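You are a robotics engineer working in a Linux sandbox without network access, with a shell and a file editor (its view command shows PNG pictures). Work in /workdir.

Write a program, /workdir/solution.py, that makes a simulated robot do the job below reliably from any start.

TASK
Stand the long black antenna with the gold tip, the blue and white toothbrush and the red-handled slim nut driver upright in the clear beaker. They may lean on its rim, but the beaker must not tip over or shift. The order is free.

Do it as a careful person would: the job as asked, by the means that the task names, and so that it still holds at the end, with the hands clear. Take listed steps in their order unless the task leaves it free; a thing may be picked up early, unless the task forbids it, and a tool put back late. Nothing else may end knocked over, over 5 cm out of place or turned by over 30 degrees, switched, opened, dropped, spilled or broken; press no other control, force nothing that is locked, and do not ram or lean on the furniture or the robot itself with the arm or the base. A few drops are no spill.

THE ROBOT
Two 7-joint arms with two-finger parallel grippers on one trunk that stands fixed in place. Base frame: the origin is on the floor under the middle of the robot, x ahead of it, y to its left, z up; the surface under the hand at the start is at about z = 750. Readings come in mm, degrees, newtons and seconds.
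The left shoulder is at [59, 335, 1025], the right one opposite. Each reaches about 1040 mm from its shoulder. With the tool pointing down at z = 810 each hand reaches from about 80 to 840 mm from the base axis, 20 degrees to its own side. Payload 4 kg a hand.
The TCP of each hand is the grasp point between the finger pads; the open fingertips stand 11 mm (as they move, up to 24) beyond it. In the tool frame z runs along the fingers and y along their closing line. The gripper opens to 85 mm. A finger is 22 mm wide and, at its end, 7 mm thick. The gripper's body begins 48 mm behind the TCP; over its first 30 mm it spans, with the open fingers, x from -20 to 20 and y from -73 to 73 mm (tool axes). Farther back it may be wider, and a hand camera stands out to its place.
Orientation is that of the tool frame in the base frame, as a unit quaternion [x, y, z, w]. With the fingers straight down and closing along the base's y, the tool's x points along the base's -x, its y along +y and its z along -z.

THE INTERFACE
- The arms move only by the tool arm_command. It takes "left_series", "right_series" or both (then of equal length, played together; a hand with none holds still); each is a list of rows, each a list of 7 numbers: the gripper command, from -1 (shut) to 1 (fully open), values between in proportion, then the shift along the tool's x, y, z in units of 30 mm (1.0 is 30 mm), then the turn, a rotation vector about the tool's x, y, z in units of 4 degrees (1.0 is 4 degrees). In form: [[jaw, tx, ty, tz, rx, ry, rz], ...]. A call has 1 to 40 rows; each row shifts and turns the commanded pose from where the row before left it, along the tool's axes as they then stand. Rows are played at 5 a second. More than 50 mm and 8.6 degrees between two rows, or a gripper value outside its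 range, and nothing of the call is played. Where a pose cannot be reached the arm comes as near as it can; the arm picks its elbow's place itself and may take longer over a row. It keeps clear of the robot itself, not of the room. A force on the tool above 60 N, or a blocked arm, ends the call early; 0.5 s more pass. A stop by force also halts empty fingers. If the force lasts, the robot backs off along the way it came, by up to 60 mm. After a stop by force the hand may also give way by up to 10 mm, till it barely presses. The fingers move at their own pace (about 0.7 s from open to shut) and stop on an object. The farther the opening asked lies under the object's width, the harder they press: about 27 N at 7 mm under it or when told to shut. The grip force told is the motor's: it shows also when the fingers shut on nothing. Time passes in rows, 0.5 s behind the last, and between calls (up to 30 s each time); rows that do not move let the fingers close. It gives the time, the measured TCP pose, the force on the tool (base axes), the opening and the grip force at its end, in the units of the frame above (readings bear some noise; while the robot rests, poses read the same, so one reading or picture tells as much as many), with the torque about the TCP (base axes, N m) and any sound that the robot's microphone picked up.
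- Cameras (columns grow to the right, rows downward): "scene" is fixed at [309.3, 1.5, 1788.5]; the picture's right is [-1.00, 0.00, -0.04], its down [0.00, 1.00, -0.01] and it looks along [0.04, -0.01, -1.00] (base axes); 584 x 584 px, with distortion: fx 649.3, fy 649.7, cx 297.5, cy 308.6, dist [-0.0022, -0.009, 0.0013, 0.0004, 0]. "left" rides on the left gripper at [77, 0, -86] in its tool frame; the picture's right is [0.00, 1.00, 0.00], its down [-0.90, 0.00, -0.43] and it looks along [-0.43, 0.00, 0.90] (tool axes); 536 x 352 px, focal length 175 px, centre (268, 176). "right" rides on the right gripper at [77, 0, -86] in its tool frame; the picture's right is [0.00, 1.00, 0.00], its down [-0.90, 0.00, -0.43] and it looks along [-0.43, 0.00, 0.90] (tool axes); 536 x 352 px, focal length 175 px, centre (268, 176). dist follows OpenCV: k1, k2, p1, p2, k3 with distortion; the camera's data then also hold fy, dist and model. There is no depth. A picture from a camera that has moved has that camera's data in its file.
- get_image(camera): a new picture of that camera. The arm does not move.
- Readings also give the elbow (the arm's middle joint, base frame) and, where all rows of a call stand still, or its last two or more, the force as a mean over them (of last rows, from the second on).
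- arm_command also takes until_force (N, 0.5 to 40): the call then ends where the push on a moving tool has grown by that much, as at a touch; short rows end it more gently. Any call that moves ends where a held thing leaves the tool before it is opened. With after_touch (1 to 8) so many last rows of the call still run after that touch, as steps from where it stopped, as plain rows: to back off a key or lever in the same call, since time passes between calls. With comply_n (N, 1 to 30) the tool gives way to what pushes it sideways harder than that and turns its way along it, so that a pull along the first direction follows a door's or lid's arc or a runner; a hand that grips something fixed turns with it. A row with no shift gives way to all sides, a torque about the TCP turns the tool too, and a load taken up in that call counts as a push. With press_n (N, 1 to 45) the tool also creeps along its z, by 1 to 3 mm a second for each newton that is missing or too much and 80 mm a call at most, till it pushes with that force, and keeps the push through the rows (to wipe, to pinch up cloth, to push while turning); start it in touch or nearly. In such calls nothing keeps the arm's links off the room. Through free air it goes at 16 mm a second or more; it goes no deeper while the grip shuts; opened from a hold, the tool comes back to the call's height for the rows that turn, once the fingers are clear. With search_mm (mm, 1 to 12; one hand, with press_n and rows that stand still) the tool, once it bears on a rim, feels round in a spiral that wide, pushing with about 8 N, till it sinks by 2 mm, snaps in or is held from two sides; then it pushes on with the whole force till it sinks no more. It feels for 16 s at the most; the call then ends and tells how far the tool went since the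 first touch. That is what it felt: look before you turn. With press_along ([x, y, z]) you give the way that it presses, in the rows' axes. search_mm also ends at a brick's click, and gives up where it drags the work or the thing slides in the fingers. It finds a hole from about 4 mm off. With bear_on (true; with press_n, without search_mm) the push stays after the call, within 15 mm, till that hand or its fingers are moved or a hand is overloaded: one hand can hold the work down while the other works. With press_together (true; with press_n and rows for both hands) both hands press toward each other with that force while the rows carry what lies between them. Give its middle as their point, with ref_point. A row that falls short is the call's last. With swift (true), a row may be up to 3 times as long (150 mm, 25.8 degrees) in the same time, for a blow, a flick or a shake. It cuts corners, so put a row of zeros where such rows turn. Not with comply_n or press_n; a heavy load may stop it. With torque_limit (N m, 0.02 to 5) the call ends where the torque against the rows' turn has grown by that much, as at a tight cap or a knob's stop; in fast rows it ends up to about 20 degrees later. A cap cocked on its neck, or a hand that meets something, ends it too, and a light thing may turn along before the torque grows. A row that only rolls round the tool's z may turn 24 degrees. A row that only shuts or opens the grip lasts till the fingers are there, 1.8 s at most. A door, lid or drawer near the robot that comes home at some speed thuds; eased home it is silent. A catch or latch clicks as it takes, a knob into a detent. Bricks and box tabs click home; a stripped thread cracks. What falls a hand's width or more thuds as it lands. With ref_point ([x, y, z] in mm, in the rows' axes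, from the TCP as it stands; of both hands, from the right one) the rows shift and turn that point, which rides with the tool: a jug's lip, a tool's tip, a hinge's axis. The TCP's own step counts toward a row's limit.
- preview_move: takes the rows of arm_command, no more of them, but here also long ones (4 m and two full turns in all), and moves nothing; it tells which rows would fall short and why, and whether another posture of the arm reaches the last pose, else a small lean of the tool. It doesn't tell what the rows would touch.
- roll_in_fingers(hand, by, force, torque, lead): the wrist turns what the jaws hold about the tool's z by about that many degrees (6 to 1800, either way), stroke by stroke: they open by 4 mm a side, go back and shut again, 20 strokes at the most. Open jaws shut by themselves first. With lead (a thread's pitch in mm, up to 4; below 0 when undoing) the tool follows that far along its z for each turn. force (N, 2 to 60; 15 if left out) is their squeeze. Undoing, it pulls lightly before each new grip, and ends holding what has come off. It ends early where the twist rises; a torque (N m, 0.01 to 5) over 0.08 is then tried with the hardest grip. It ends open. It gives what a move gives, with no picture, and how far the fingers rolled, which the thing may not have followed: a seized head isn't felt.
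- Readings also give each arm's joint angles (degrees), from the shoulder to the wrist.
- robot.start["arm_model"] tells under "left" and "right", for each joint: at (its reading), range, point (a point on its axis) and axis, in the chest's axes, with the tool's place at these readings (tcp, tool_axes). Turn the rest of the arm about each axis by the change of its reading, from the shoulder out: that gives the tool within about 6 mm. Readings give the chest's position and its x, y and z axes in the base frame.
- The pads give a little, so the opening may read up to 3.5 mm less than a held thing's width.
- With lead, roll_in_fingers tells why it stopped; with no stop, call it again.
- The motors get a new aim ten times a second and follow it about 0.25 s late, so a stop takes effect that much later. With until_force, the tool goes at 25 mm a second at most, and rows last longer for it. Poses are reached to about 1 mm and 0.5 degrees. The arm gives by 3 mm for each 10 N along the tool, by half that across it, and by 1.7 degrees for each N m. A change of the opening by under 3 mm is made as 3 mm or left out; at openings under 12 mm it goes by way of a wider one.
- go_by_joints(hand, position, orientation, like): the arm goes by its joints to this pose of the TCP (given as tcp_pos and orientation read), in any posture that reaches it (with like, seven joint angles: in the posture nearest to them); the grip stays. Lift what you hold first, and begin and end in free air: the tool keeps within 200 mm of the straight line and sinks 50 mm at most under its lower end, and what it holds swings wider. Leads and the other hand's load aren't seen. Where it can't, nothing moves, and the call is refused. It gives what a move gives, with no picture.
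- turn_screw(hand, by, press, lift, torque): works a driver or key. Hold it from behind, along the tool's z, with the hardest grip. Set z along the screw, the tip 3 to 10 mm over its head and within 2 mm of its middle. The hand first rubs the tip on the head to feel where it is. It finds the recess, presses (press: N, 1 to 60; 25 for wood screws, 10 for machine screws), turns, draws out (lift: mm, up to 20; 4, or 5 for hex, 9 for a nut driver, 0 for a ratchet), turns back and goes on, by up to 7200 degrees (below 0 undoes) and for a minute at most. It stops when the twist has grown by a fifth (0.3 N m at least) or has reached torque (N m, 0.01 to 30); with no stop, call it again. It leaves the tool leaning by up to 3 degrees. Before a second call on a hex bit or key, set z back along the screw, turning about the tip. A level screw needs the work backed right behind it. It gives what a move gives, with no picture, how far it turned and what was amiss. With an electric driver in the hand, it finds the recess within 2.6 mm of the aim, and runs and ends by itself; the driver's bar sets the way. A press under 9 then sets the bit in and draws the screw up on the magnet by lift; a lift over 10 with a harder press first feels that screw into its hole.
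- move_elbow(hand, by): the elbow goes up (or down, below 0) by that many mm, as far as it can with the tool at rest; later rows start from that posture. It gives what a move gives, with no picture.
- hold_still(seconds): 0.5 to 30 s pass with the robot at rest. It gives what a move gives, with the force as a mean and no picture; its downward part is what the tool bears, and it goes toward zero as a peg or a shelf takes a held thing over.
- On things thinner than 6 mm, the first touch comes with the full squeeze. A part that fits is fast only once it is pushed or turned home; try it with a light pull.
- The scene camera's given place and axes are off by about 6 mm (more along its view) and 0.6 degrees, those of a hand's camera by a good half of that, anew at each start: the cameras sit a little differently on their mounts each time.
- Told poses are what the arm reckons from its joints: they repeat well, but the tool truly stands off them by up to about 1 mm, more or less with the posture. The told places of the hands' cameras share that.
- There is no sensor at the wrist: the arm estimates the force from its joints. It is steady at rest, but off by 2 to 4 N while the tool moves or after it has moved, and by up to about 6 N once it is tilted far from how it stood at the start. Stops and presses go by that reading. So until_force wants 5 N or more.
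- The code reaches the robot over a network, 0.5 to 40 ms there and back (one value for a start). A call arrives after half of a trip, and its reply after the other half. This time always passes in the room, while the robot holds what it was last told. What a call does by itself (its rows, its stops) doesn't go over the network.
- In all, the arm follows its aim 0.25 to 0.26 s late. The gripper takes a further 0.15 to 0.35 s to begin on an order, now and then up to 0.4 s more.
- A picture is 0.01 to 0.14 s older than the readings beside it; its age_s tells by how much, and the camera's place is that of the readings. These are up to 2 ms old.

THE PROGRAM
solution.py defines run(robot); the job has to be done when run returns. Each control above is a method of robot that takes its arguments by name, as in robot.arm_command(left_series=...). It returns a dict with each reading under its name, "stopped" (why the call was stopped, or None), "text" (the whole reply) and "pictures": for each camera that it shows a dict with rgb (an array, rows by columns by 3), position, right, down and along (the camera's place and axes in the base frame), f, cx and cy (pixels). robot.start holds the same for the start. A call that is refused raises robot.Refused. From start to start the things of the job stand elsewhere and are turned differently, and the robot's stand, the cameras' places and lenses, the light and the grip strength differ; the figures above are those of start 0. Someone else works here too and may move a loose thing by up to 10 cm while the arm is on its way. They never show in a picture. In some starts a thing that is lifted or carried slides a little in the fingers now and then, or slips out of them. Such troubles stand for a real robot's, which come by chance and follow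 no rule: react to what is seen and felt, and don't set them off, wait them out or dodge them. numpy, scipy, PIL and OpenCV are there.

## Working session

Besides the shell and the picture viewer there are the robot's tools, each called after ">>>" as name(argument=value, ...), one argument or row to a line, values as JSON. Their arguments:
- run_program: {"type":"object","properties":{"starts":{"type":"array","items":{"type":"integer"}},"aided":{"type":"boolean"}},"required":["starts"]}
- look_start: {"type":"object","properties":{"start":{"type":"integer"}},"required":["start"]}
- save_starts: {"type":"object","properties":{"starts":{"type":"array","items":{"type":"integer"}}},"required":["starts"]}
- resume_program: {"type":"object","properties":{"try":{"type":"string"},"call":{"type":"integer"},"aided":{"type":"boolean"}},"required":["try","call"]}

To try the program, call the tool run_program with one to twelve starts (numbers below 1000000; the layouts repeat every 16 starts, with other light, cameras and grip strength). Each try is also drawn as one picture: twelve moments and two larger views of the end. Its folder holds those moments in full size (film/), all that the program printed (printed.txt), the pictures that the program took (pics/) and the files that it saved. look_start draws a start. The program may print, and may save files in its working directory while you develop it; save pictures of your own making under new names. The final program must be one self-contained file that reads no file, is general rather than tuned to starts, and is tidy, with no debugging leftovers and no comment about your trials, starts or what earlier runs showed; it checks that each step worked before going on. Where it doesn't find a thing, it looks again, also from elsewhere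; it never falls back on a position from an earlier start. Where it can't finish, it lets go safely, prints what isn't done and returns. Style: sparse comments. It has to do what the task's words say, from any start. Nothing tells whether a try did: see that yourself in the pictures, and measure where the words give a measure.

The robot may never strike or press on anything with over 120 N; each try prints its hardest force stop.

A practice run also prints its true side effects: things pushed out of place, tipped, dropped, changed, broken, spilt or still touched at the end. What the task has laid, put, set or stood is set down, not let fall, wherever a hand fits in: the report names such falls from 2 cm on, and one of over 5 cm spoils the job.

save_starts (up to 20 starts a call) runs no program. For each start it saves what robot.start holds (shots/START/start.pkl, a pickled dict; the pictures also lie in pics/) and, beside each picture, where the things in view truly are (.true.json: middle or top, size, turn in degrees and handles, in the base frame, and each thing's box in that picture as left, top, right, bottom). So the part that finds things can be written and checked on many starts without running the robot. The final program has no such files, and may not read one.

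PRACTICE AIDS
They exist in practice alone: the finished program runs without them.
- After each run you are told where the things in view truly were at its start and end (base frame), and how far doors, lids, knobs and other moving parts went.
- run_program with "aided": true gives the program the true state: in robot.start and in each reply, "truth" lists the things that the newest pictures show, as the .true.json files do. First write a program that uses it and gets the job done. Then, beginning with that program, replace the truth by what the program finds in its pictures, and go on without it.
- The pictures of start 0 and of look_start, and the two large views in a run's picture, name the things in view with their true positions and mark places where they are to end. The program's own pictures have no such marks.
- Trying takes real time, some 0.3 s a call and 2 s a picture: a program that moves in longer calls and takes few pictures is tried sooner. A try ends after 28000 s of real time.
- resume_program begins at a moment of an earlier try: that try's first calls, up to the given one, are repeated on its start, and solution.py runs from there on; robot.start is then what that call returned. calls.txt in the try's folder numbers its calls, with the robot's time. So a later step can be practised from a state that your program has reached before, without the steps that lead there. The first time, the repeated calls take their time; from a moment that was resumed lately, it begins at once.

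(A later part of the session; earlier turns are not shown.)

>>> run_program(
  starts=[370,371,372,373,374,375,376,377,378,379,380,381],
)

```text
start 370: the program ran to its end; ended at 507 s after 212 calls; force stops 0; side effects: none; picture: runs/040_start370/film.png
truly, at the start (base frame, mm): toothbrush middle [402.0, 83.0, 758.0], turned 76.0 degrees; beaker middle [429.0, -93.0, 785.0], turned 153.0 degrees; nut driver middle [592.0, 25.0, 759.0], turned 64.0 degrees; long antenna middle [454.0, 268.0, 755.0], turned -161.0 degrees; third head strap link middle [670.0, -90.0, 762.0], turned to -0.0 degrees (shut -60.0, open 60.0); front right bare motor middle [612.0, -284.0, 771.0], turned to -0.0 degrees (shut 0.0, open 360.0); second head strap link middle [683.0, -119.0, 762.0], turned to -0.0 degrees (shut -60.0, open 60.0); fourth head strap link middle [691.0, -64.0, 762.0], turned to -0.0 degrees (shut -60.0, open 60.0); first head strap link middle [709.0, -134.0, 762.0], turned to -0.0 degrees (shut -60.0, open 60.0); spiral cable wrap middle [708.0, -102.0, 756.0], turned 112.0 degrees; sponge middle [340.0, -380.0, 766.0]; fifth head strap link middle [726.0, -57.0, 762.0], turned to -0.0 degrees (shut -60.0, open 60.0); dish cloth middle [399.0, 520.0, 751.0], its own corners [[534.0, 681.0, 751.0], [240.0, 654.0, 752.0], [262.0, 361.0, 751.0], [560.0, 383.0, 752.0]], 100% lying open; sixth head strap link middle [758.0, -62.0, 762.0], turned to -0.0 degrees (shut -60.0, open 60.0); rear right bare motor middle [754.0, -238.0, 771.0], turned to -0.0 degrees (shut 0.0, open 360.0); bare quadcopter middle [715.0, -338.0, 780.0], turned -162.0 degrees
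truly, at the end (base frame, mm): toothbrush middle [400.0, -74.0, 842.0], turned 149.0 degrees; beaker middle [429.0, -93.0, 785.0], turned 153.0 degrees; nut driver middle [433.0, -106.0, 831.0], turned -24.0 degrees; long antenna middle [474.0, -90.0, 855.0], turned 168.0 degrees; cleaning dish middle [340.0, -530.0, 763.0], turned 180.0 degrees; pliers middle [372.0, -680.0, 758.0], turned -100.0 degrees; dish cloth middle [399.0, 520.0, 751.0], its own corners [[534.0, 681.0, 751.0], [240.0, 654.0, 752.0], [262.0, 361.0, 751.0], [560.0, 383.0, 752.0]], 100% lying open; sponge middle [340.0, -380.0, 766.0]
truly, parts that move: third head strap link turns from -60 (shut) to 60 (open) degrees: -0 at the start, -0 to -0 on the way, -0 at the end; front right bare motor turns from 0 (shut) to 360 (open) degrees: -0 at the start, -0 to -0 on the way, -0 at the end; second head strap link turns from -60 (shut) to 60 (open) degrees: -0 at the start, -0 to -0 on the way, -0 at the end; fourth head strap link turns from -60 (shut) to 60 (open) degrees: -0 at the start, -0 to -0 on the way, -0 at the end; first head strap link turns from -60 (shut) to 60 (open) degrees: -0 at the start, -0 to -0 on the way, -0 at the end; fifth head strap link turns from -60 (shut) to 60 (open) degrees: -0 at the start, -0 to -0 on the way, -0 at the end; sixth head strap link turns from -60 (shut) to 60 (open) degrees: -0 at the start, -0 to -0 on the way, -0 at the end; rear right bare motor turns from 0 (shut) to 360 (open) degrees: -0 at the start, -0 to -0 on the way, -0 at the end
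All three stand in the beaker.

start 371: the program ran to its end; ended at 530 s after 228 calls; force stops 0; side effects: none; picture: runs/040_start371/film.png
truly, at the start (base frame, mm): toothbrush middle [609.0, -67.0, 758.0], turned 129.0 degrees; beaker middle [513.0, -434.0, 785.0], turned -4.0 degrees; nut driver middle [259.0, 21.0, 759.0], turned -83.0 degrees; long antenna middle [373.0, -132.0, 755.0], turned -22.0 degrees; front left bare motor middle [663.0, -442.0, 771.0], turned to 0.0 degrees (shut 0.0, open 360.0); cleaning dish middle [340.0, -530.0, 763.0], turned 180.0 degrees; sponge middle [340.0, -380.0, 766.0]; third head strap link middle [670.0, -90.0, 762.0], turned to -0.0 degrees (shut -60.0, open 60.0); fourth head strap link middle [691.0, -64.0, 762.0], turned to -0.0 degrees (shut -60.0, open 60.0); front right bare motor middle [612.0, -284.0, 771.0], turned to -0.0 degrees (shut 0.0, open 360.0); pliers middle [372.0, -680.0, 758.0], turned -100.0 degrees; second head strap link middle [683.0, -119.0, 762.0], turned to -0.0 degrees (shut -60.0, open 60.0); fifth head strap link middle [726.0, -57.0, 762.0], turned to -0.0 degrees (shut -60.0, open 60.0); bare quadcopter middle [715.0, -338.0, 780.0], turned -162.0 degrees; anticlockwise spare propeller middle [700.0, -676.0, 758.0], turned -90.0 degrees; spiral cable wrap middle [708.0, -102.0, 756.0], turned 112.0 degrees
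truly, at the end (base frame, mm): toothbrush middle [477.0, -426.0, 841.0], turned 169.0 degrees; beaker middle [513.0, -434.0, 785.0], turned -4.0 degrees; nut driver middle [521.0, -445.0, 831.0], turned 36.0 degrees; long antenna middle [543.0, -399.0, 854.0], turned -125.0 degrees; cleaning dish middle [340.0, -530.0, 763.0], turned 180.0 degrees; pliers middle [372.0, -680.0, 758.0], turned -100.0 degrees; dish cloth middle [399.0, 520.0, 751.0], its own corners [[534.0, 681.0, 751.0], [240.0, 654.0, 752.0], [262.0, 361.0, 751.0], [560.0, 383.0, 752.0]], 100% lying open; sponge middle [340.0, -380.0, 766.0]
truly, parts that move: front left bare motor turns from 0 (shut) to 360 (open) degrees: 0 at the start, 0 to 0 on the way, 0 at the end; third head strap link turns from -60 (shut) to 60 (open) degrees: -0 at the start, -0 to -0 on the way, -0 at the end; fourth head strap link turns from -60 (shut) to 60 (open) degrees: -0 at the start, -0 to -0 on the way, -0 at the end; front right bare motor turns from 0 (shut) to 360 (open) degrees: -0 at the start, -0 to -0 on the way, -0 at the end; second head strap link turns from -60 (shut) to 60 (open) degrees: -0 at the start, -0 to -0 on the way, -0 at the end; fifth head strap link turns from -60 (shut) to 60 (open) degrees: -0 at the start, -0 to -0 on the way, -0 at the end; rear left bare motor turns from 0 (shut) to 360 (open) degrees: 0 at the start, 0 to 0 on the way, 0 at the end; rear right bare motor turns from 0 (shut) to 360 (open) degrees: -0 at the start, -0 to -0 on the way, -0 at the end
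All three stand in the beaker.

start 372: the program ran to its end; ended at 640 s after 280 calls; force stops 0; side effects: none; picture: runs/040_start372/film.png
truly, at the start (base frame, mm): toothbrush middle [606.0, -10.0, 758.0], turned -21.0 degrees; beaker middle [602.0, -115.0, 785.0], turned 134.0 degrees; nut driver middle [478.0, 239.0, 759.0], turned -109.0 degrees; long antenna middle [324.0, 289.0, 755.0], turned -166.0 degrees; third head strap link middle [670.0, -90.0, 762.0], turned to -0.0 degrees (shut -60.0, open 60.0); front right bare motor middle [612.0, -284.0, 771.0], turned to -0.0 degrees (shut 0.0, open 360.0); second head strap link middle [683.0, -119.0, 762.0], turned to -0.0 degrees (shut -60.0, open 60.0); fourth head strap link middle [691.0, -64.0, 762.0], turned to -0.0 degrees (shut -60.0, open 60.0)
truly, at the end (base frame, mm): toothbrush middle [630.0, -132.0, 843.0], turned -26.0 degrees; beaker middle [602.0, -115.0, 785.0], turned 134.0 degrees; nut driver middle [596.0, -103.0, 831.0], turned 175.0 degrees; long antenna middle [557.0, -105.0, 853.0], turned -26.0 degrees; cleaning dish middle [340.0, -530.0, 763.0], turned 180.0 degrees; pliers middle [372.0, -680.0, 758.0], turned -100.0 degrees; dish cloth middle [399.0, 520.0, 751.0], its own corners [[534.0, 681.0, 751.0], [240.0, 654.0, 752.0], [262.0, 361.0, 751.0], [560.0, 383.0, 752.0]], 100% lying open; sponge middle [340.0, -380.0, 766.0]; alcohol bottle middle [440.0, -900.0, 824.0], turned 150.0 degrees
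truly, parts that move: third head strap link turns from -60 (shut) to 60 (open) degrees: -0 at the start, -0 to -0 on the way, -0 at the end; front right bare motor turns from 0 (shut) to 360 (open) degrees: -0 at the start, -0 to -0 on the way, -0 at the end; second head strap link turns from -60 (shut) to 60 (open) degrees: -0 at the start, -0 to -0 on the way, -0 at the end; fourth head strap link turns from -60 (shut) to 60 (open) degrees: -0 at the start, -0 to -0 on the way, -0 at the end; first head strap link turns from -60 (shut) to 60 (open) degrees: -0 at the start, -0 to -0 on the way, -0 at the end; fifth head strap link turns from -60 (shut) to 60 (open) degrees: -0 at the start, -0 to -0 on the way, -0 at the end; sixth head strap link turns from -60 (shut) to 60 (open) degrees: -0 at the start, -0 to -0 on the way, -0 at the end; rear right bare motor turns from 0 (shut) to 360 (open) degrees: -0 at the start, -0 to -0 on the way, -0 at the end
Setback: the nut driver is not in the fingers
All three stand in the beaker.

start 373: the program ran to its end; ended at 845 s after 367 calls; force stops 0; side effects: none; picture: runs/040_start373/film.png
truly, at the start (base frame, mm): toothbrush middle [591.0, 10.0, 758.0], turned -35.0 degrees; beaker middle [334.0, -245.0, 785.0], turned -29.0 degrees; nut driver middle [384.0, 29.0, 759.0], turned -45.0 degrees; long antenna middle [467.0, 199.0, 755.0], turned -16.0 degrees; front right bare motor middle [612.0, -284.0, 771.0], turned to -0.0 degrees (shut 0.0, open 360.0); second head strap link middle [683.0, -119.0, 762.0], turned to -0.0 degrees (shut -60.0, open 60.0); third head strap link middle [670.0, -90.0, 762.0], turned to -0.0 degrees (shut -60.0, open 60.0); first head strap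 link middle [709.0, -134.0, 762.0], turned to -0.0 degrees (shut -60.0, open 60.0); fourth head strap link middle [691.0, -64.0, 762.0], turned to -0.0 degrees (shut -60.0, open 60.0); spiral cable wrap middle [708.0, -102.0, 756.0], turned 112.0 degrees; rear right bare motor middle [754.0, -238.0, 771.0], turned to -0.0 degrees (shut 0.0, open 360.0); bare quadcopter middle [715.0, -338.0, 780.0], turned -162.0 degrees; sponge middle [340.0, -380.0, 766.0]; fifth head strap link middle [726.0, -57.0, 762.0], turned to -0.0 degrees (shut -60.0, open 60.0); sixth head strap link middle [758.0, -62.0, 762.0], turned to -0.0 degrees (shut -60.0, open 60.0); front left bare motor middle [663.0, -442.0, 771.0], turned to 0.0 degrees (shut 0.0, open 360.0)
truly, at the end (base frame, mm): toothbrush middle [368.0, -233.0, 835.0], turned -8.0 degrees; beaker middle [334.0, -245.0, 785.0], turned -29.0 degrees; nut driver middle [335.0, -262.0, 831.0], turned 151.0 degrees; long antenna middle [310.0, -202.0, 831.0], turned -48.0 degrees; cleaning dish middle [340.0, -530.0, 763.0], turned 180.0 degrees; pliers middle [372.0, -680.0, 758.0], turned -100.0 degrees; dish cloth middle [399.0, 520.0, 751.0], its own corners [[534.0, 681.0, 751.0], [240.0, 654.0, 752.0], [262.0, 361.0, 751.0], [560.0, 383.0, 752.0]], 100% lying open; sponge middle [340.0, -380.0, 766.0]
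truly, parts that move: front right bare motor turns from 0 (shut) to 360 (open) degrees: -0 at the start, -0 to -0 on the way, -0 at the end; second head strap link turns from -60 (shut) to 60 (open) degrees: -0 at the start, -0 to -0 on the way, -0 at the end; third head strap link turns from -60 (shut) to 60 (open) degrees: -0 at the start, -0 to -0 on the way, -0 at the end; first head strap link turns from -60 (shut) to 60 (open) degrees: -0 at the start, -0 to -0 on the way, -0 at the end; fourth head strap link turns from -60 (shut) to 60 (open) degrees: -0 at the start, -0 to -0 on the way, -0 at the end; rear right bare motor turns from 0 (shut) to 360 (open) degrees: -0 at the start, -0 to -0 on the way, -0 at the end; fifth head strap link turns from -60 (shut) to 60 (open) degrees: -0 at the start, -0 to -0 on the way, -0 at the end; sixth head strap link turns from -60 (shut) to 60 (open) degrees: -0 at the start, -0 to -0 on the way, -0 at the end
Setback: the antenna is not in the fingers
Setback: the antenna is not in the fingers
Setback: the toothbrush is not in the fingers
All three stand in the beaker.

start 374: the program ran to its end; ended at 509 s after 211 calls; force stops 0; side effects: none; picture: runs/040_start374/film.png
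truly, at the start (base frame, mm): toothbrush middle [554.0, 119.0, 758.0], turned 13.0 degrees; beaker middle [588.0, -127.0, 785.0], turned -15.0 degrees; nut driver middle [524.0, -23.0, 759.0], turned -163.0 degrees; long antenna middle [605.0, 256.0, 755.0], turned 32.0 degrees; third head strap link middle [720.0, -89.0, 762.0], turned to -0.0 degrees (shut -60.0, open 60.0); front right bare motor middle [662.0, -284.0, 771.0], turned to -0.0 degrees (shut 0.0, open 360.0); second head strap link middle [733.0, -118.0, 762.0], turned to -0.0 degrees (shut -60.0, open 60.0); sponge middle [390.0, -380.0, 766.0]; fourth head strap link middle [741.0, -63.0, 762.0], turned to -0.0 degrees (shut -60.0, open 60.0); first head strap link middle [759.0, -134.0, 762.0], turned to -0.0 degrees (shut -60.0, open 60.0); spiral cable wrap middle [758.0, -102.0, 756.0], turned 112.0 degrees; fifth head strap link middle [776.0, -57.0, 762.0], turned to -0.0 degrees (shut -60.0, open 60.0)
truly, at the end (base frame, mm): toothbrush middle [557.0, -123.0, 845.0], turned 171.0 degrees; beaker middle [588.0, -127.0, 785.0], turned -15.0 degrees; nut driver middle [593.0, -139.0, 831.0], turned 100.0 degrees; long antenna middle [618.0, -92.0, 855.0], turned -127.0 degrees; cleaning dish middle [390.0, -530.0, 763.0], turned -180.0 degrees; pliers middle [422.0, -680.0, 758.0], turned -100.0 degrees; dish cloth middle [449.0, 520.0, 751.0], its own corners [[583.0, 681.0, 751.0], [289.0, 654.0, 752.0], [312.0, 361.0, 751.0], [610.0, 384.0, 752.0]], 100% lying open; sponge middle [390.0, -380.0, 766.0]
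truly, parts that move: third head strap link turns from -60 (shut) to 60 (open) degrees: -0 at the start, -0 to -0 on the way, -0 at the end; front right bare motor turns from 0 (shut) to 360 (open) degrees: -0 at the start, -0 to -0 on the way, -0 at the end; second head strap link turns from -60 (shut) to 60 (open) degrees: -0 at the start, -0 to -0 on the way, -0 at the end; fourth head strap link turns from -60 (shut) to 60 (open) degrees: -0 at the start, -0 to -0 on the way, -0 at the end; first head strap link turns from -60 (shut) to 60 (open) degrees: -0 at the start, -0 to -0 on the way, -0 at the end; fifth head strap link turns from -60 (shut) to 60 (open) degrees: -0 at the start, -0 to -0 on the way, -0 at the end; sixth head strap link turns from -60 (shut) to 60 (open) degrees: -0 at the start, -0 to -0 on the way, -0 at the end; rear right bare motor turns from 0 (shut) to 360 (open) degrees: -0 at the start, -0 to -0 on the way, -0 at the end
All three stand in the beaker.

start 375: the program ran to its end; ended at 803 s after 363 calls; force stops 0; side effects: none; picture: runs/040_start375/film.png
truly, at the start (base frame, mm): toothbrush middle [526.0, -181.0, 758.0], turned -82.0 degrees; beaker middle [344.0, -146.0, 785.0], turned 105.0 degrees; nut driver middle [349.0, -59.0, 759.0], turned -5.0 degrees; long antenna middle [544.0, 218.0, 755.0], turned 59.0 degrees; front right bare motor middle [612.0, -284.0, 771.0], turned to -0.0 degrees (shut 0.0, open 360.0); sponge middle [340.0, -380.0, 766.0]; bare quadcopter middle [715.0, -338.0, 780.0], turned -162.0 degrees; front left bare motor middle [663.0, -442.0, 771.0], turned to 0.0 degrees (shut 0.0, open 360.0); second head strap link middle [683.0, -119.0, 762.0], turned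 to -0.0 degrees (shut -60.0, open 60.0); third head strap link middle [670.0, -90.0, 762.0], turned to -0.0 degrees (shut -60.0, open 60.0); first head strap link middle [709.0, -134.0, 762.0], turned to -0.0 degrees (shut -60.0, open 60.0); rear right bare motor middle [754.0, -238.0, 771.0], turned to -0.0 degrees (shut 0.0, open 360.0); spiral cable wrap middle [708.0, -102.0, 756.0], turned 112.0 degrees; fourth head strap link middle [691.0, -64.0, 762.0], turned to -0.0 degrees (shut -60.0, open 60.0); cleaning dish middle [340.0, -530.0, 763.0], turned 180.0 degrees; fifth head strap link middle [726.0, -57.0, 762.0], turned to -0.0 degrees (shut -60.0, open 60.0)
truly, at the end (base frame, mm): toothbrush middle [371.0, -160.0, 846.0], turned -23.0 degrees; beaker middle [344.0, -146.0, 785.0], turned 105.0 degrees; nut driver middle [335.0, -159.0, 831.0], turned -100.0 degrees; long antenna middle [351.0, -100.0, 848.0], turned -86.0 degrees; cleaning dish middle [340.0, -530.0, 763.0], turned 180.0 degrees; pliers middle [372.0, -680.0, 758.0], turned -100.0 degrees; dish cloth middle [399.0, 520.0, 751.0], its own corners [[534.0, 681.0, 751.0], [240.0, 654.0, 752.0], [262.0, 361.0, 751.0], [560.0, 383.0, 752.0]], 100% lying open; sponge middle [340.0, -380.0, 766.0]; lid middle [440.0, -900.0, 893.0], turned 150.0 degrees; alcohol bottle middle [440.0, -900.0, 824.0], turned 150.0 degrees
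truly, parts that move: front right bare motor turns from 0 (shut) to 360 (open) degrees: -0 at the start, -0 to -0 on the way, -0 at the end; front left bare motor turns from 0 (shut) to 360 (open) degrees: 0 at the start, 0 to 0 on the way, 0 at the end; second head strap link turns from -60 (shut) to 60 (open) degrees: -0 at the start, -0 to -0 on the way, -0 at the end; third head strap link turns from -60 (shut) to 60 (open) degrees: -0 at the start, -0 to -0 on the way, -0 at the end; first head strap link turns from -60 (shut) to 60 (open) degrees: -0 at the start, -0 to -0 on the way, -0 at the end; rear right bare motor turns from 0 (shut) to 360 (open) degrees: -0 at the start, -0 to -0 on the way, -0 at the end; fourth head strap link turns from -60 (shut) to 60 (open) degrees: -0 at the start, -0 to -0 on the way, -0 at the end; fifth head strap link turns from -60 (shut) to 60 (open) degrees: -0 at the start, -0 to -0 on the way, -0 at the end
Setback: the nut driver is not in the fingers
Setback: the nut driver is not in the fingers
All three stand in the beaker.

start 376: the program ran to its end; ended at 597 s after 262 calls; force stops 0; side effects: none; picture: runs/040_start376/film.png
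truly, at the start (base frame, mm): toothbrush middle [515.0, -112.0, 758.0], turned 158.0 degrees; beaker middle [665.0, -174.0, 785.0], turned 80.0 degrees; nut driver middle [660.0, 100.0, 759.0], turned 61.0 degrees; long antenna middle [719.0, 336.0, 755.0], turned -84.0 degrees; front right bare motor middle [662.0, -334.0, 771.0], turned to -0.0 degrees (shut 0.0, open 360.0); third head strap link middle [720.0, -140.0, 762.0], turned to -0.0 degrees (shut -60.0, open 60.0); second head strap link middle [733.0, -169.0, 762.0], turned to -0.0 degrees (shut -60.0, open 60.0); sponge middle [390.0, -430.0, 766.0]; fourth head strap link middle [741.0, -114.0, 762.0], turned to -0.0 degrees (shut -60.0, open 60.0); first head strap link middle [759.0, -184.0, 762.0], turned to -0.0 degrees (shut -60.0, open 60.0); spiral cable wrap middle [758.0, -152.0, 756.0], turned 112.0 degrees; dish cloth middle [449.0, 470.0, 751.0], its own corners [[584.0, 631.0, 751.0], [290.0, 604.0, 752.0], [312.0, 311.0, 751.0], [610.0, 333.0, 752.0]], 100% lying open; fifth head strap link middle [776.0, -107.0, 762.0], turned to -0.0 degrees (shut -60.0, open 60.0); rear right bare motor middle [804.0, -288.0, 771.0], turned to -0.0 degrees (shut 0.0, open 360.0); bare quadcopter middle [765.0, -388.0, 780.0], turned -162.0 degrees; sixth head strap link middle [808.0, -112.0, 762.0], turned to -0.0 degrees (shut -60.0, open 60.0)
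truly, at the end (base frame, mm): toothbrush middle [632.0, -162.0, 842.0], turned 162.0 degrees; beaker middle [665.0, -174.0, 785.0], turned 80.0 degrees; nut driver middle [671.0, -187.0, 831.0], turned -53.0 degrees; long antenna middle [705.0, -150.0, 854.0], turned -134.0 degrees; cleaning dish middle [390.0, -580.0, 763.0], turned 180.0 degrees; sponge middle [390.0, -430.0, 766.0]; pliers middle [422.0, -730.0, 758.0], turned -100.0 degrees; dish cloth middle [449.0, 470.0, 751.0], its own corners [[584.0, 631.0, 751.0], [290.0, 604.0, 752.0], [312.0, 311.0, 751.0], [610.0, 333.0, 752.0]], 100% lying open
truly, parts that move: front right bare motor turns from 0 (shut) to 360 (open) degrees: -0 at the start, -0 to -0 on the way, -0 at the end; third head strap link turns from -60 (shut) to 60 (open) degrees: -0 at the start, -0 to -0 on the way, -0 at the end; second head strap link turns from -60 (shut) to 60 (open) degrees: -0 at the start, -0 to -0 on the way, -0 at the end; fourth head strap link turns from -60 (shut) to 60 (open) degrees: -0 at the start, -0 to -0 on the way, -0 at the end; first head strap link turns from -60 (shut) to 60 (open) degrees: -0 at the start, -0 to -0 on the way, -0 at the end; fifth head strap link turns from -60 (shut) to 60 (open) degrees: -0 at the start, -0 to -0 on the way, -0 at the end; rear right bare motor turns from 0 (shut) to 360 (open) degrees: -0 at the start, -0 to -0 on the way, -0 at the end; sixth head strap link turns from -60 (shut) to 60 (open) degrees: -0 at the start, -0 to -0 on the way, -0 at the end
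All three stand in the beaker.

start 377: the program ran to its end; ended at 716 s after 307 calls; force stops 0; side effects: none; picture: runs/040_start377/film.png
truly, at the start (base frame, mm): toothbrush middle [495.0, 25.0, 758.0], turned -79.0 degrees; beaker middle [432.0, -197.0, 785.0], turned -121.0 degrees; nut driver middle [262.0, 313.0, 759.0], turned -111.0 degrees; long antenna middle [483.0, 258.0, 755.0], turned 24.0 degrees; dish cloth middle [399.0, 570.0, 751.0], its own corners [[534.0, 731.0, 751.0], [240.0, 704.0, 752.0], [262.0, 411.0, 751.0], [560.0, 433.0, 752.0]], 100% lying open; front right bare motor middle [612.0, -234.0, 771.0], turned to -0.0 degrees (shut 0.0, open 360.0); third head strap link middle [670.0, -40.0, 762.0], turned to -0.0 degrees (shut -60.0, open 60.0); second head strap link middle [683.0, -69.0, 762.0], turned to -0.0 degrees (shut -60.0, open 60.0); sponge middle [340.0, -330.0, 766.0]; fourth head strap link middle [691.0, -14.0, 762.0], turned to -0.0 degrees (shut -60.0, open 60.0); first head strap link middle [709.0, -84.0, 762.0], turned to -0.0 degrees (shut -60.0, open 60.0); spiral cable wrap middle [708.0, -52.0, 756.0], turned 112.0 degrees; fifth head strap link middle [726.0, -7.0, 762.0], turned to -0.0 degrees (shut -60.0, open 60.0)
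truly, at the end (base frame, mm): toothbrush middle [404.0, -176.0, 837.0], turned 160.0 degrees; beaker middle [432.0, -197.0, 785.0], turned -121.0 degrees; nut driver middle [437.0, -210.0, 831.0], turned 22.0 degrees; long antenna middle [476.0, -203.0, 856.0], turned 175.0 degrees; pliers middle [372.0, -630.0, 758.0], turned -100.0 degrees; cleaning dish middle [340.0, -480.0, 763.0], turned 180.0 degrees; dish cloth middle [399.0, 570.0, 751.0], its own corners [[534.0, 731.0, 751.0], [240.0, 704.0, 752.0], [262.0, 411.0, 751.0], [560.0, 433.0, 752.0]], 100% lying open; sponge middle [340.0, -330.0, 766.0]
truly, parts that move: front right bare motor turns from 0 (shut) to 360 (open) degrees: -0 at the start, -0 to -0 on the way, -0 at the end; third head strap link turns from -60 (shut) to 60 (open) degrees: -0 at the start, -0 to -0 on the way, -0 at the end; second head strap link turns from -60 (shut) to 60 (open) degrees: -0 at the start, -0 to -0 on the way, -0 at the end; fourth head strap link turns from -60 (shut) to 60 (open) degrees: -0 at the start, -0 to -0 on the way, -0 at the end; first head strap link turns from -60 (shut) to 60 (open) degrees: -0 at the start, -0 to -0 on the way, -0 at the end; fifth head strap link turns from -60 (shut) to 60 (open) degrees: -0 at the start, -0 to -0 on the way, -0 at the end; front left bare motor turns from 0 (shut) to 360 (open) degrees: 0 at the start, 0 to 0 on the way, 0 at the end; rear right bare motor turns from 0 (shut) to 360 (open) degrees: -0 at the start, -0 to -0 on the way, -0 at the end
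All three stand in the beaker.

start 378: the program ran to its end; ended at 615 s after 264 calls; force stops 0; side effects: none; picture: runs/040_start378/film.png
truly, at the start (base frame, mm): toothbrush middle [529.0, 109.0, 758.0], turned 83.0 degrees; beaker middle [421.0, -62.0, 785.0], turned 50.0 degrees; nut driver middle [396.0, 260.0, 759.0], turned -95.0 degrees; long antenna middle [306.0, 175.0, 755.0], turned -84.0 degrees; dish cloth middle [399.0, 520.0, 751.0], its own corners [[534.0, 681.0, 751.0], [240.0, 654.0, 752.0], [262.0, 361.0, 751.0], [560.0, 383.0, 752.0]], 100% lying open
truly, at the end (base frame, mm): toothbrush middle [456.0, -66.0, 843.0], turned -10.0 degrees; beaker middle [421.0, -62.0, 785.0], turned 50.0 degrees; nut driver middle [412.0, -51.0, 831.0], turned -137.0 degrees; long antenna middle [391.0, -98.0, 854.0], turned 54.0 degrees; cleaning dish middle [340.0, -530.0, 763.0], turned 180.0 degrees; pliers middle [372.0, -680.0, 758.0], turned -100.0 degrees; dish cloth middle [399.0, 520.0, 751.0], its own corners [[534.0, 681.0, 751.0], [240.0, 654.0, 752.0], [262.0, 361.0, 751.0], [560.0, 383.0, 752.0]], 100% lying open; sponge middle [340.0, -380.0, 766.0]
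truly, parts that move: third head strap link turns from -60 (shut) to 60 (open) degrees: -0 at the start, -0 to -0 on the way, -0 at the end; second head strap link turns from -60 (shut) to 60 (open) degrees: -0 at the start, -0 to -0 on the way, -0 at the end; fourth head strap link turns from -60 (shut) to 60 (open) degrees: -0 at the start, -0 to -0 on the way, -0 at the end; first head strap link turns from -60 (shut) to 60 (open) degrees: -0 at the start, -0 to -0 on the way, -0 at the end; front right bare motor turns from 0 (shut) to 360 (open) degrees: -0 at the start, -0 to -0 on the way, -0 at the end; fifth head strap link turns from -60 (shut) to 60 (open) degrees: -0 at the start, -0 to -0 on the way, -0 at the end; sixth head strap link turns from -60 (shut) to 60 (open) degrees: -0 at the start, -0 to -0 on the way, -0 at the end; seventh head strap link turns from -60 (shut) to 60 (open) degrees: -0 at the start, -0 to -0 on the way, -0 at the end
All three stand in the beaker.

start 379: the program ran to its end; ended at 738 s after 311 calls; force stops 0; side effects: none; picture: runs/040_start379/film.png
truly, at the start (base frame, mm): toothbrush middle [317.0, 36.0, 758.0], turned 92.0 degrees; beaker middle [517.0, -248.0, 785.0], turned 3.0 degrees; nut driver middle [446.0, 210.0, 759.0], turned -121.0 degrees; long antenna middle [511.0, -2.0, 755.0], turned -132.0 degrees
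truly, at the end (base frame, mm): toothbrush middle [534.0, -271.0, 835.0], turned -65.0 degrees; beaker middle [514.0, -247.0, 785.0], turned 5.0 degrees; nut driver middle [493.0, -258.0, 830.0], turned -177.0 degrees; long antenna middle [559.0, -239.0, 835.0], turned -163.0 degrees; cleaning dish middle [390.0, -580.0, 763.0], turned -180.0 degrees; sponge middle [390.0, -430.0, 766.0]; pliers middle [422.0, -730.0, 758.0], turned -100.0 degrees; dish cloth middle [449.0, 470.0, 751.0], its own corners [[583.0, 631.0, 751.0], [289.0, 604.0, 752.0], [312.0, 311.0, 751.0], [610.0, 334.0, 752.0]], 100% lying open
truly, parts that move: front right bare motor turns from 0 (shut) to 360 (open) degrees: -0 at the start, -0 to -0 on the way, -0 at the end; second head strap link turns from -60 (shut) to 60 (open) degrees: -0 at the start, -0 to -0 on the way, -0 at the end; third head strap link turns from -60 (shut) to 60 (open) degrees: -0 at the start, -0 to -0 on the way, -0 at the end; rear right bare motor turns from 0 (shut) to 360 (open) degrees: -0 at the start, -0 to -0 on the way, -0 at the end; fourth head strap link turns from -60 (shut) to 60 (open) degrees: -0 at the start, -0 to -0 on the way, -0 at the end; front left bare motor turns from 0 (shut) to 360 (open) degrees: 0 at the start, 0 to 0 on the way, 0 at the end; fifth head strap link turns from -60 (shut) to 60 (open) degrees: -0 at the start, -0 to -0 on the way, -0 at the end; sixth head strap link turns from -60 (shut) to 60 (open) degrees: -0 at the start, -0 to -0 on the way, -0 at the end
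All three stand in the beaker.

start 380: the program ran to its end; ended at 526 s after 222 calls; force stops 0; side effects: none; picture: runs/040_start380/film.png
truly, at the start (base frame, mm): toothbrush middle [538.0, -105.0, 758.0], turned 123.0 degrees; beaker middle [388.0, -222.0, 785.0], turned 117.0 degrees; nut driver middle [257.0, 188.0, 759.0], turned -26.0 degrees; long antenna middle [622.0, 144.0, 755.0], turned -27.0 degrees; front right bare motor middle [612.0, -284.0, 771.0], turned to -0.0 degrees (shut 0.0, open 360.0); sponge middle [340.0, -380.0, 766.0]; third head strap link middle [670.0, -90.0, 762.0], turned to -0.0 degrees (shut -60.0, open 60.0); second head strap link middle [683.0, -119.0, 762.0], turned to -0.0 degrees (shut -60.0, open 60.0); first head strap link middle [709.0, -134.0, 762.0], turned to -0.0 degrees (shut -60.0, open 60.0); fourth head strap link middle [691.0, -64.0, 762.0], turned to -0.0 degrees (shut -60.0, open 60.0); spiral cable wrap middle [708.0, -102.0, 756.0], turned 112.0 degrees
truly, at the end (base frame, mm): toothbrush middle [363.0, -197.0, 842.0], turned 140.0 degrees; beaker middle [388.0, -222.0, 785.0], turned 117.0 degrees; nut driver middle [388.0, -235.0, 831.0], turned 57.0 degrees; long antenna middle [434.0, -216.0, 854.0], turned -169.0 degrees; cleaning dish middle [340.0, -530.0, 763.0], turned 180.0 degrees; pliers middle [372.0, -680.0, 758.0], turned -100.0 degrees; dish cloth middle [399.0, 520.0, 751.0], its own corners [[534.0, 681.0, 751.0], [240.0, 654.0, 752.0], [262.0, 361.0, 751.0], [560.0, 383.0, 752.0]], 100% lying open; sponge middle [340.0, -380.0, 766.0]; lid middle [440.0, -900.0, 893.0], turned 150.0 degrees; alcohol bottle middle [440.0, -900.0, 824.0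], turned 150.0 degrees
truly, parts that move: front right bare motor turns from 0 (shut) to 360 (open) degrees: -0 at the start, -0 to -0 on the way, -0 at the end; third head strap link turns from -60 (shut) to 60 (open) degrees: -0 at the start, -0 to -0 on the way, -0 at the end; second head strap link turns from -60 (shut) to 60 (open) degrees: -0 at the start, -0 to -0 on the way, -0 at the end; first head strap link turns from -60 (shut) to 60 (open) degrees: -0 at the start, -0 to -0 on the way, -0 at the end; fourth head strap link turns from -60 (shut) to 60 (open) degrees: -0 at the start, -0 to -0 on the way, -0 at the end; front left bare motor turns from 0 (shut) to 360 (open) degrees: 0 at the start, 0 to 0 on the way, 0 at the end; rear right bare motor turns from 0 (shut) to 360 (open) degrees: -0 at the start, -0 to -0 on the way, -0 at the end; rear left bare motor turns from 0 (shut) to 360 (open) degrees: 0 at the start, 0 to 0 on the way, 0 at the end
All three stand in the beaker.

start 381: the program ran to its end; ended at 517 s after 228 calls; force stops 0; side effects: none; picture: runs/040_start381/film.png
truly, at the start (base frame, mm): toothbrush middle [588.0, 42.0, 758.0], turned -180.0 degrees; beaker middle [362.0, 16.0, 785.0], turned 74.0 degrees; nut driver middle [375.0, 313.0, 759.0], turned -175.0 degrees; long antenna middle [586.0, 256.0, 755.0], turned -143.0 degrees; dish cloth middle [399.0, 570.0, 751.0], its own corners [[534.0, 731.0, 751.0], [240.0, 704.0, 752.0], [262.0, 411.0, 751.0], [560.0, 433.0, 752.0]], 100% lying open
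truly, at the end (base frame, mm): toothbrush middle [341.0, 45.0, 841.0], turned 128.0 degrees; beaker middle [362.0, 16.0, 785.0], turned 74.0 degrees; nut driver middle [363.0, 1.0, 831.0], turned -85.0 degrees; long antenna middle [407.0, 22.0, 855.0], turned -178.0 degrees; pliers middle [372.0, -630.0, 758.0], turned -100.0 degrees; cleaning dish middle [340.0, -480.0, 763.0], turned 180.0 degrees; dish cloth middle [399.0, 570.0, 751.0], its own corners [[534.0, 731.0, 751.0], [240.0, 704.0, 752.0], [262.0, 411.0, 751.0], [560.0, 433.0, 752.0]], 100% lying open; sponge middle [340.0, -330.0, 766.0]
truly, parts that move: front right bare motor turns from 0 (shut) to 360 (open) degrees: -0 at the start, -0 to -0 on the way, -0 at the end; third head strap link turns from -60 (shut) to 60 (open) degrees: -0 at the start, -0 to -0 on the way, -0 at the end; second head strap link turns from -60 (shut) to 60 (open) degrees: -0 at the start, -0 to -0 on the way, -0 at the end; first head strap link turns from -60 (shut) to 60 (open) degrees: -0 at the start, -0 to -0 on the way, -0 at the end; fourth head strap link turns from -60 (shut) to 60 (open) degrees: -0 at the start, -0 to -0 on the way, -0 at the end; rear right bare motor turns from 0 (shut) to 360 (open) degrees: -0 at the start, -0 to -0 on the way, -0 at the end; front left bare motor turns from 0 (shut) to 360 (open) degrees: 0 at the start, 0 to 0 on the way, 0 at the end; fifth head strap link turns from -60 (shut) to 60 (open) degrees: -0 at the start, -0 to -0 on the way, -0 at the end
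All three stand in the beaker.
```

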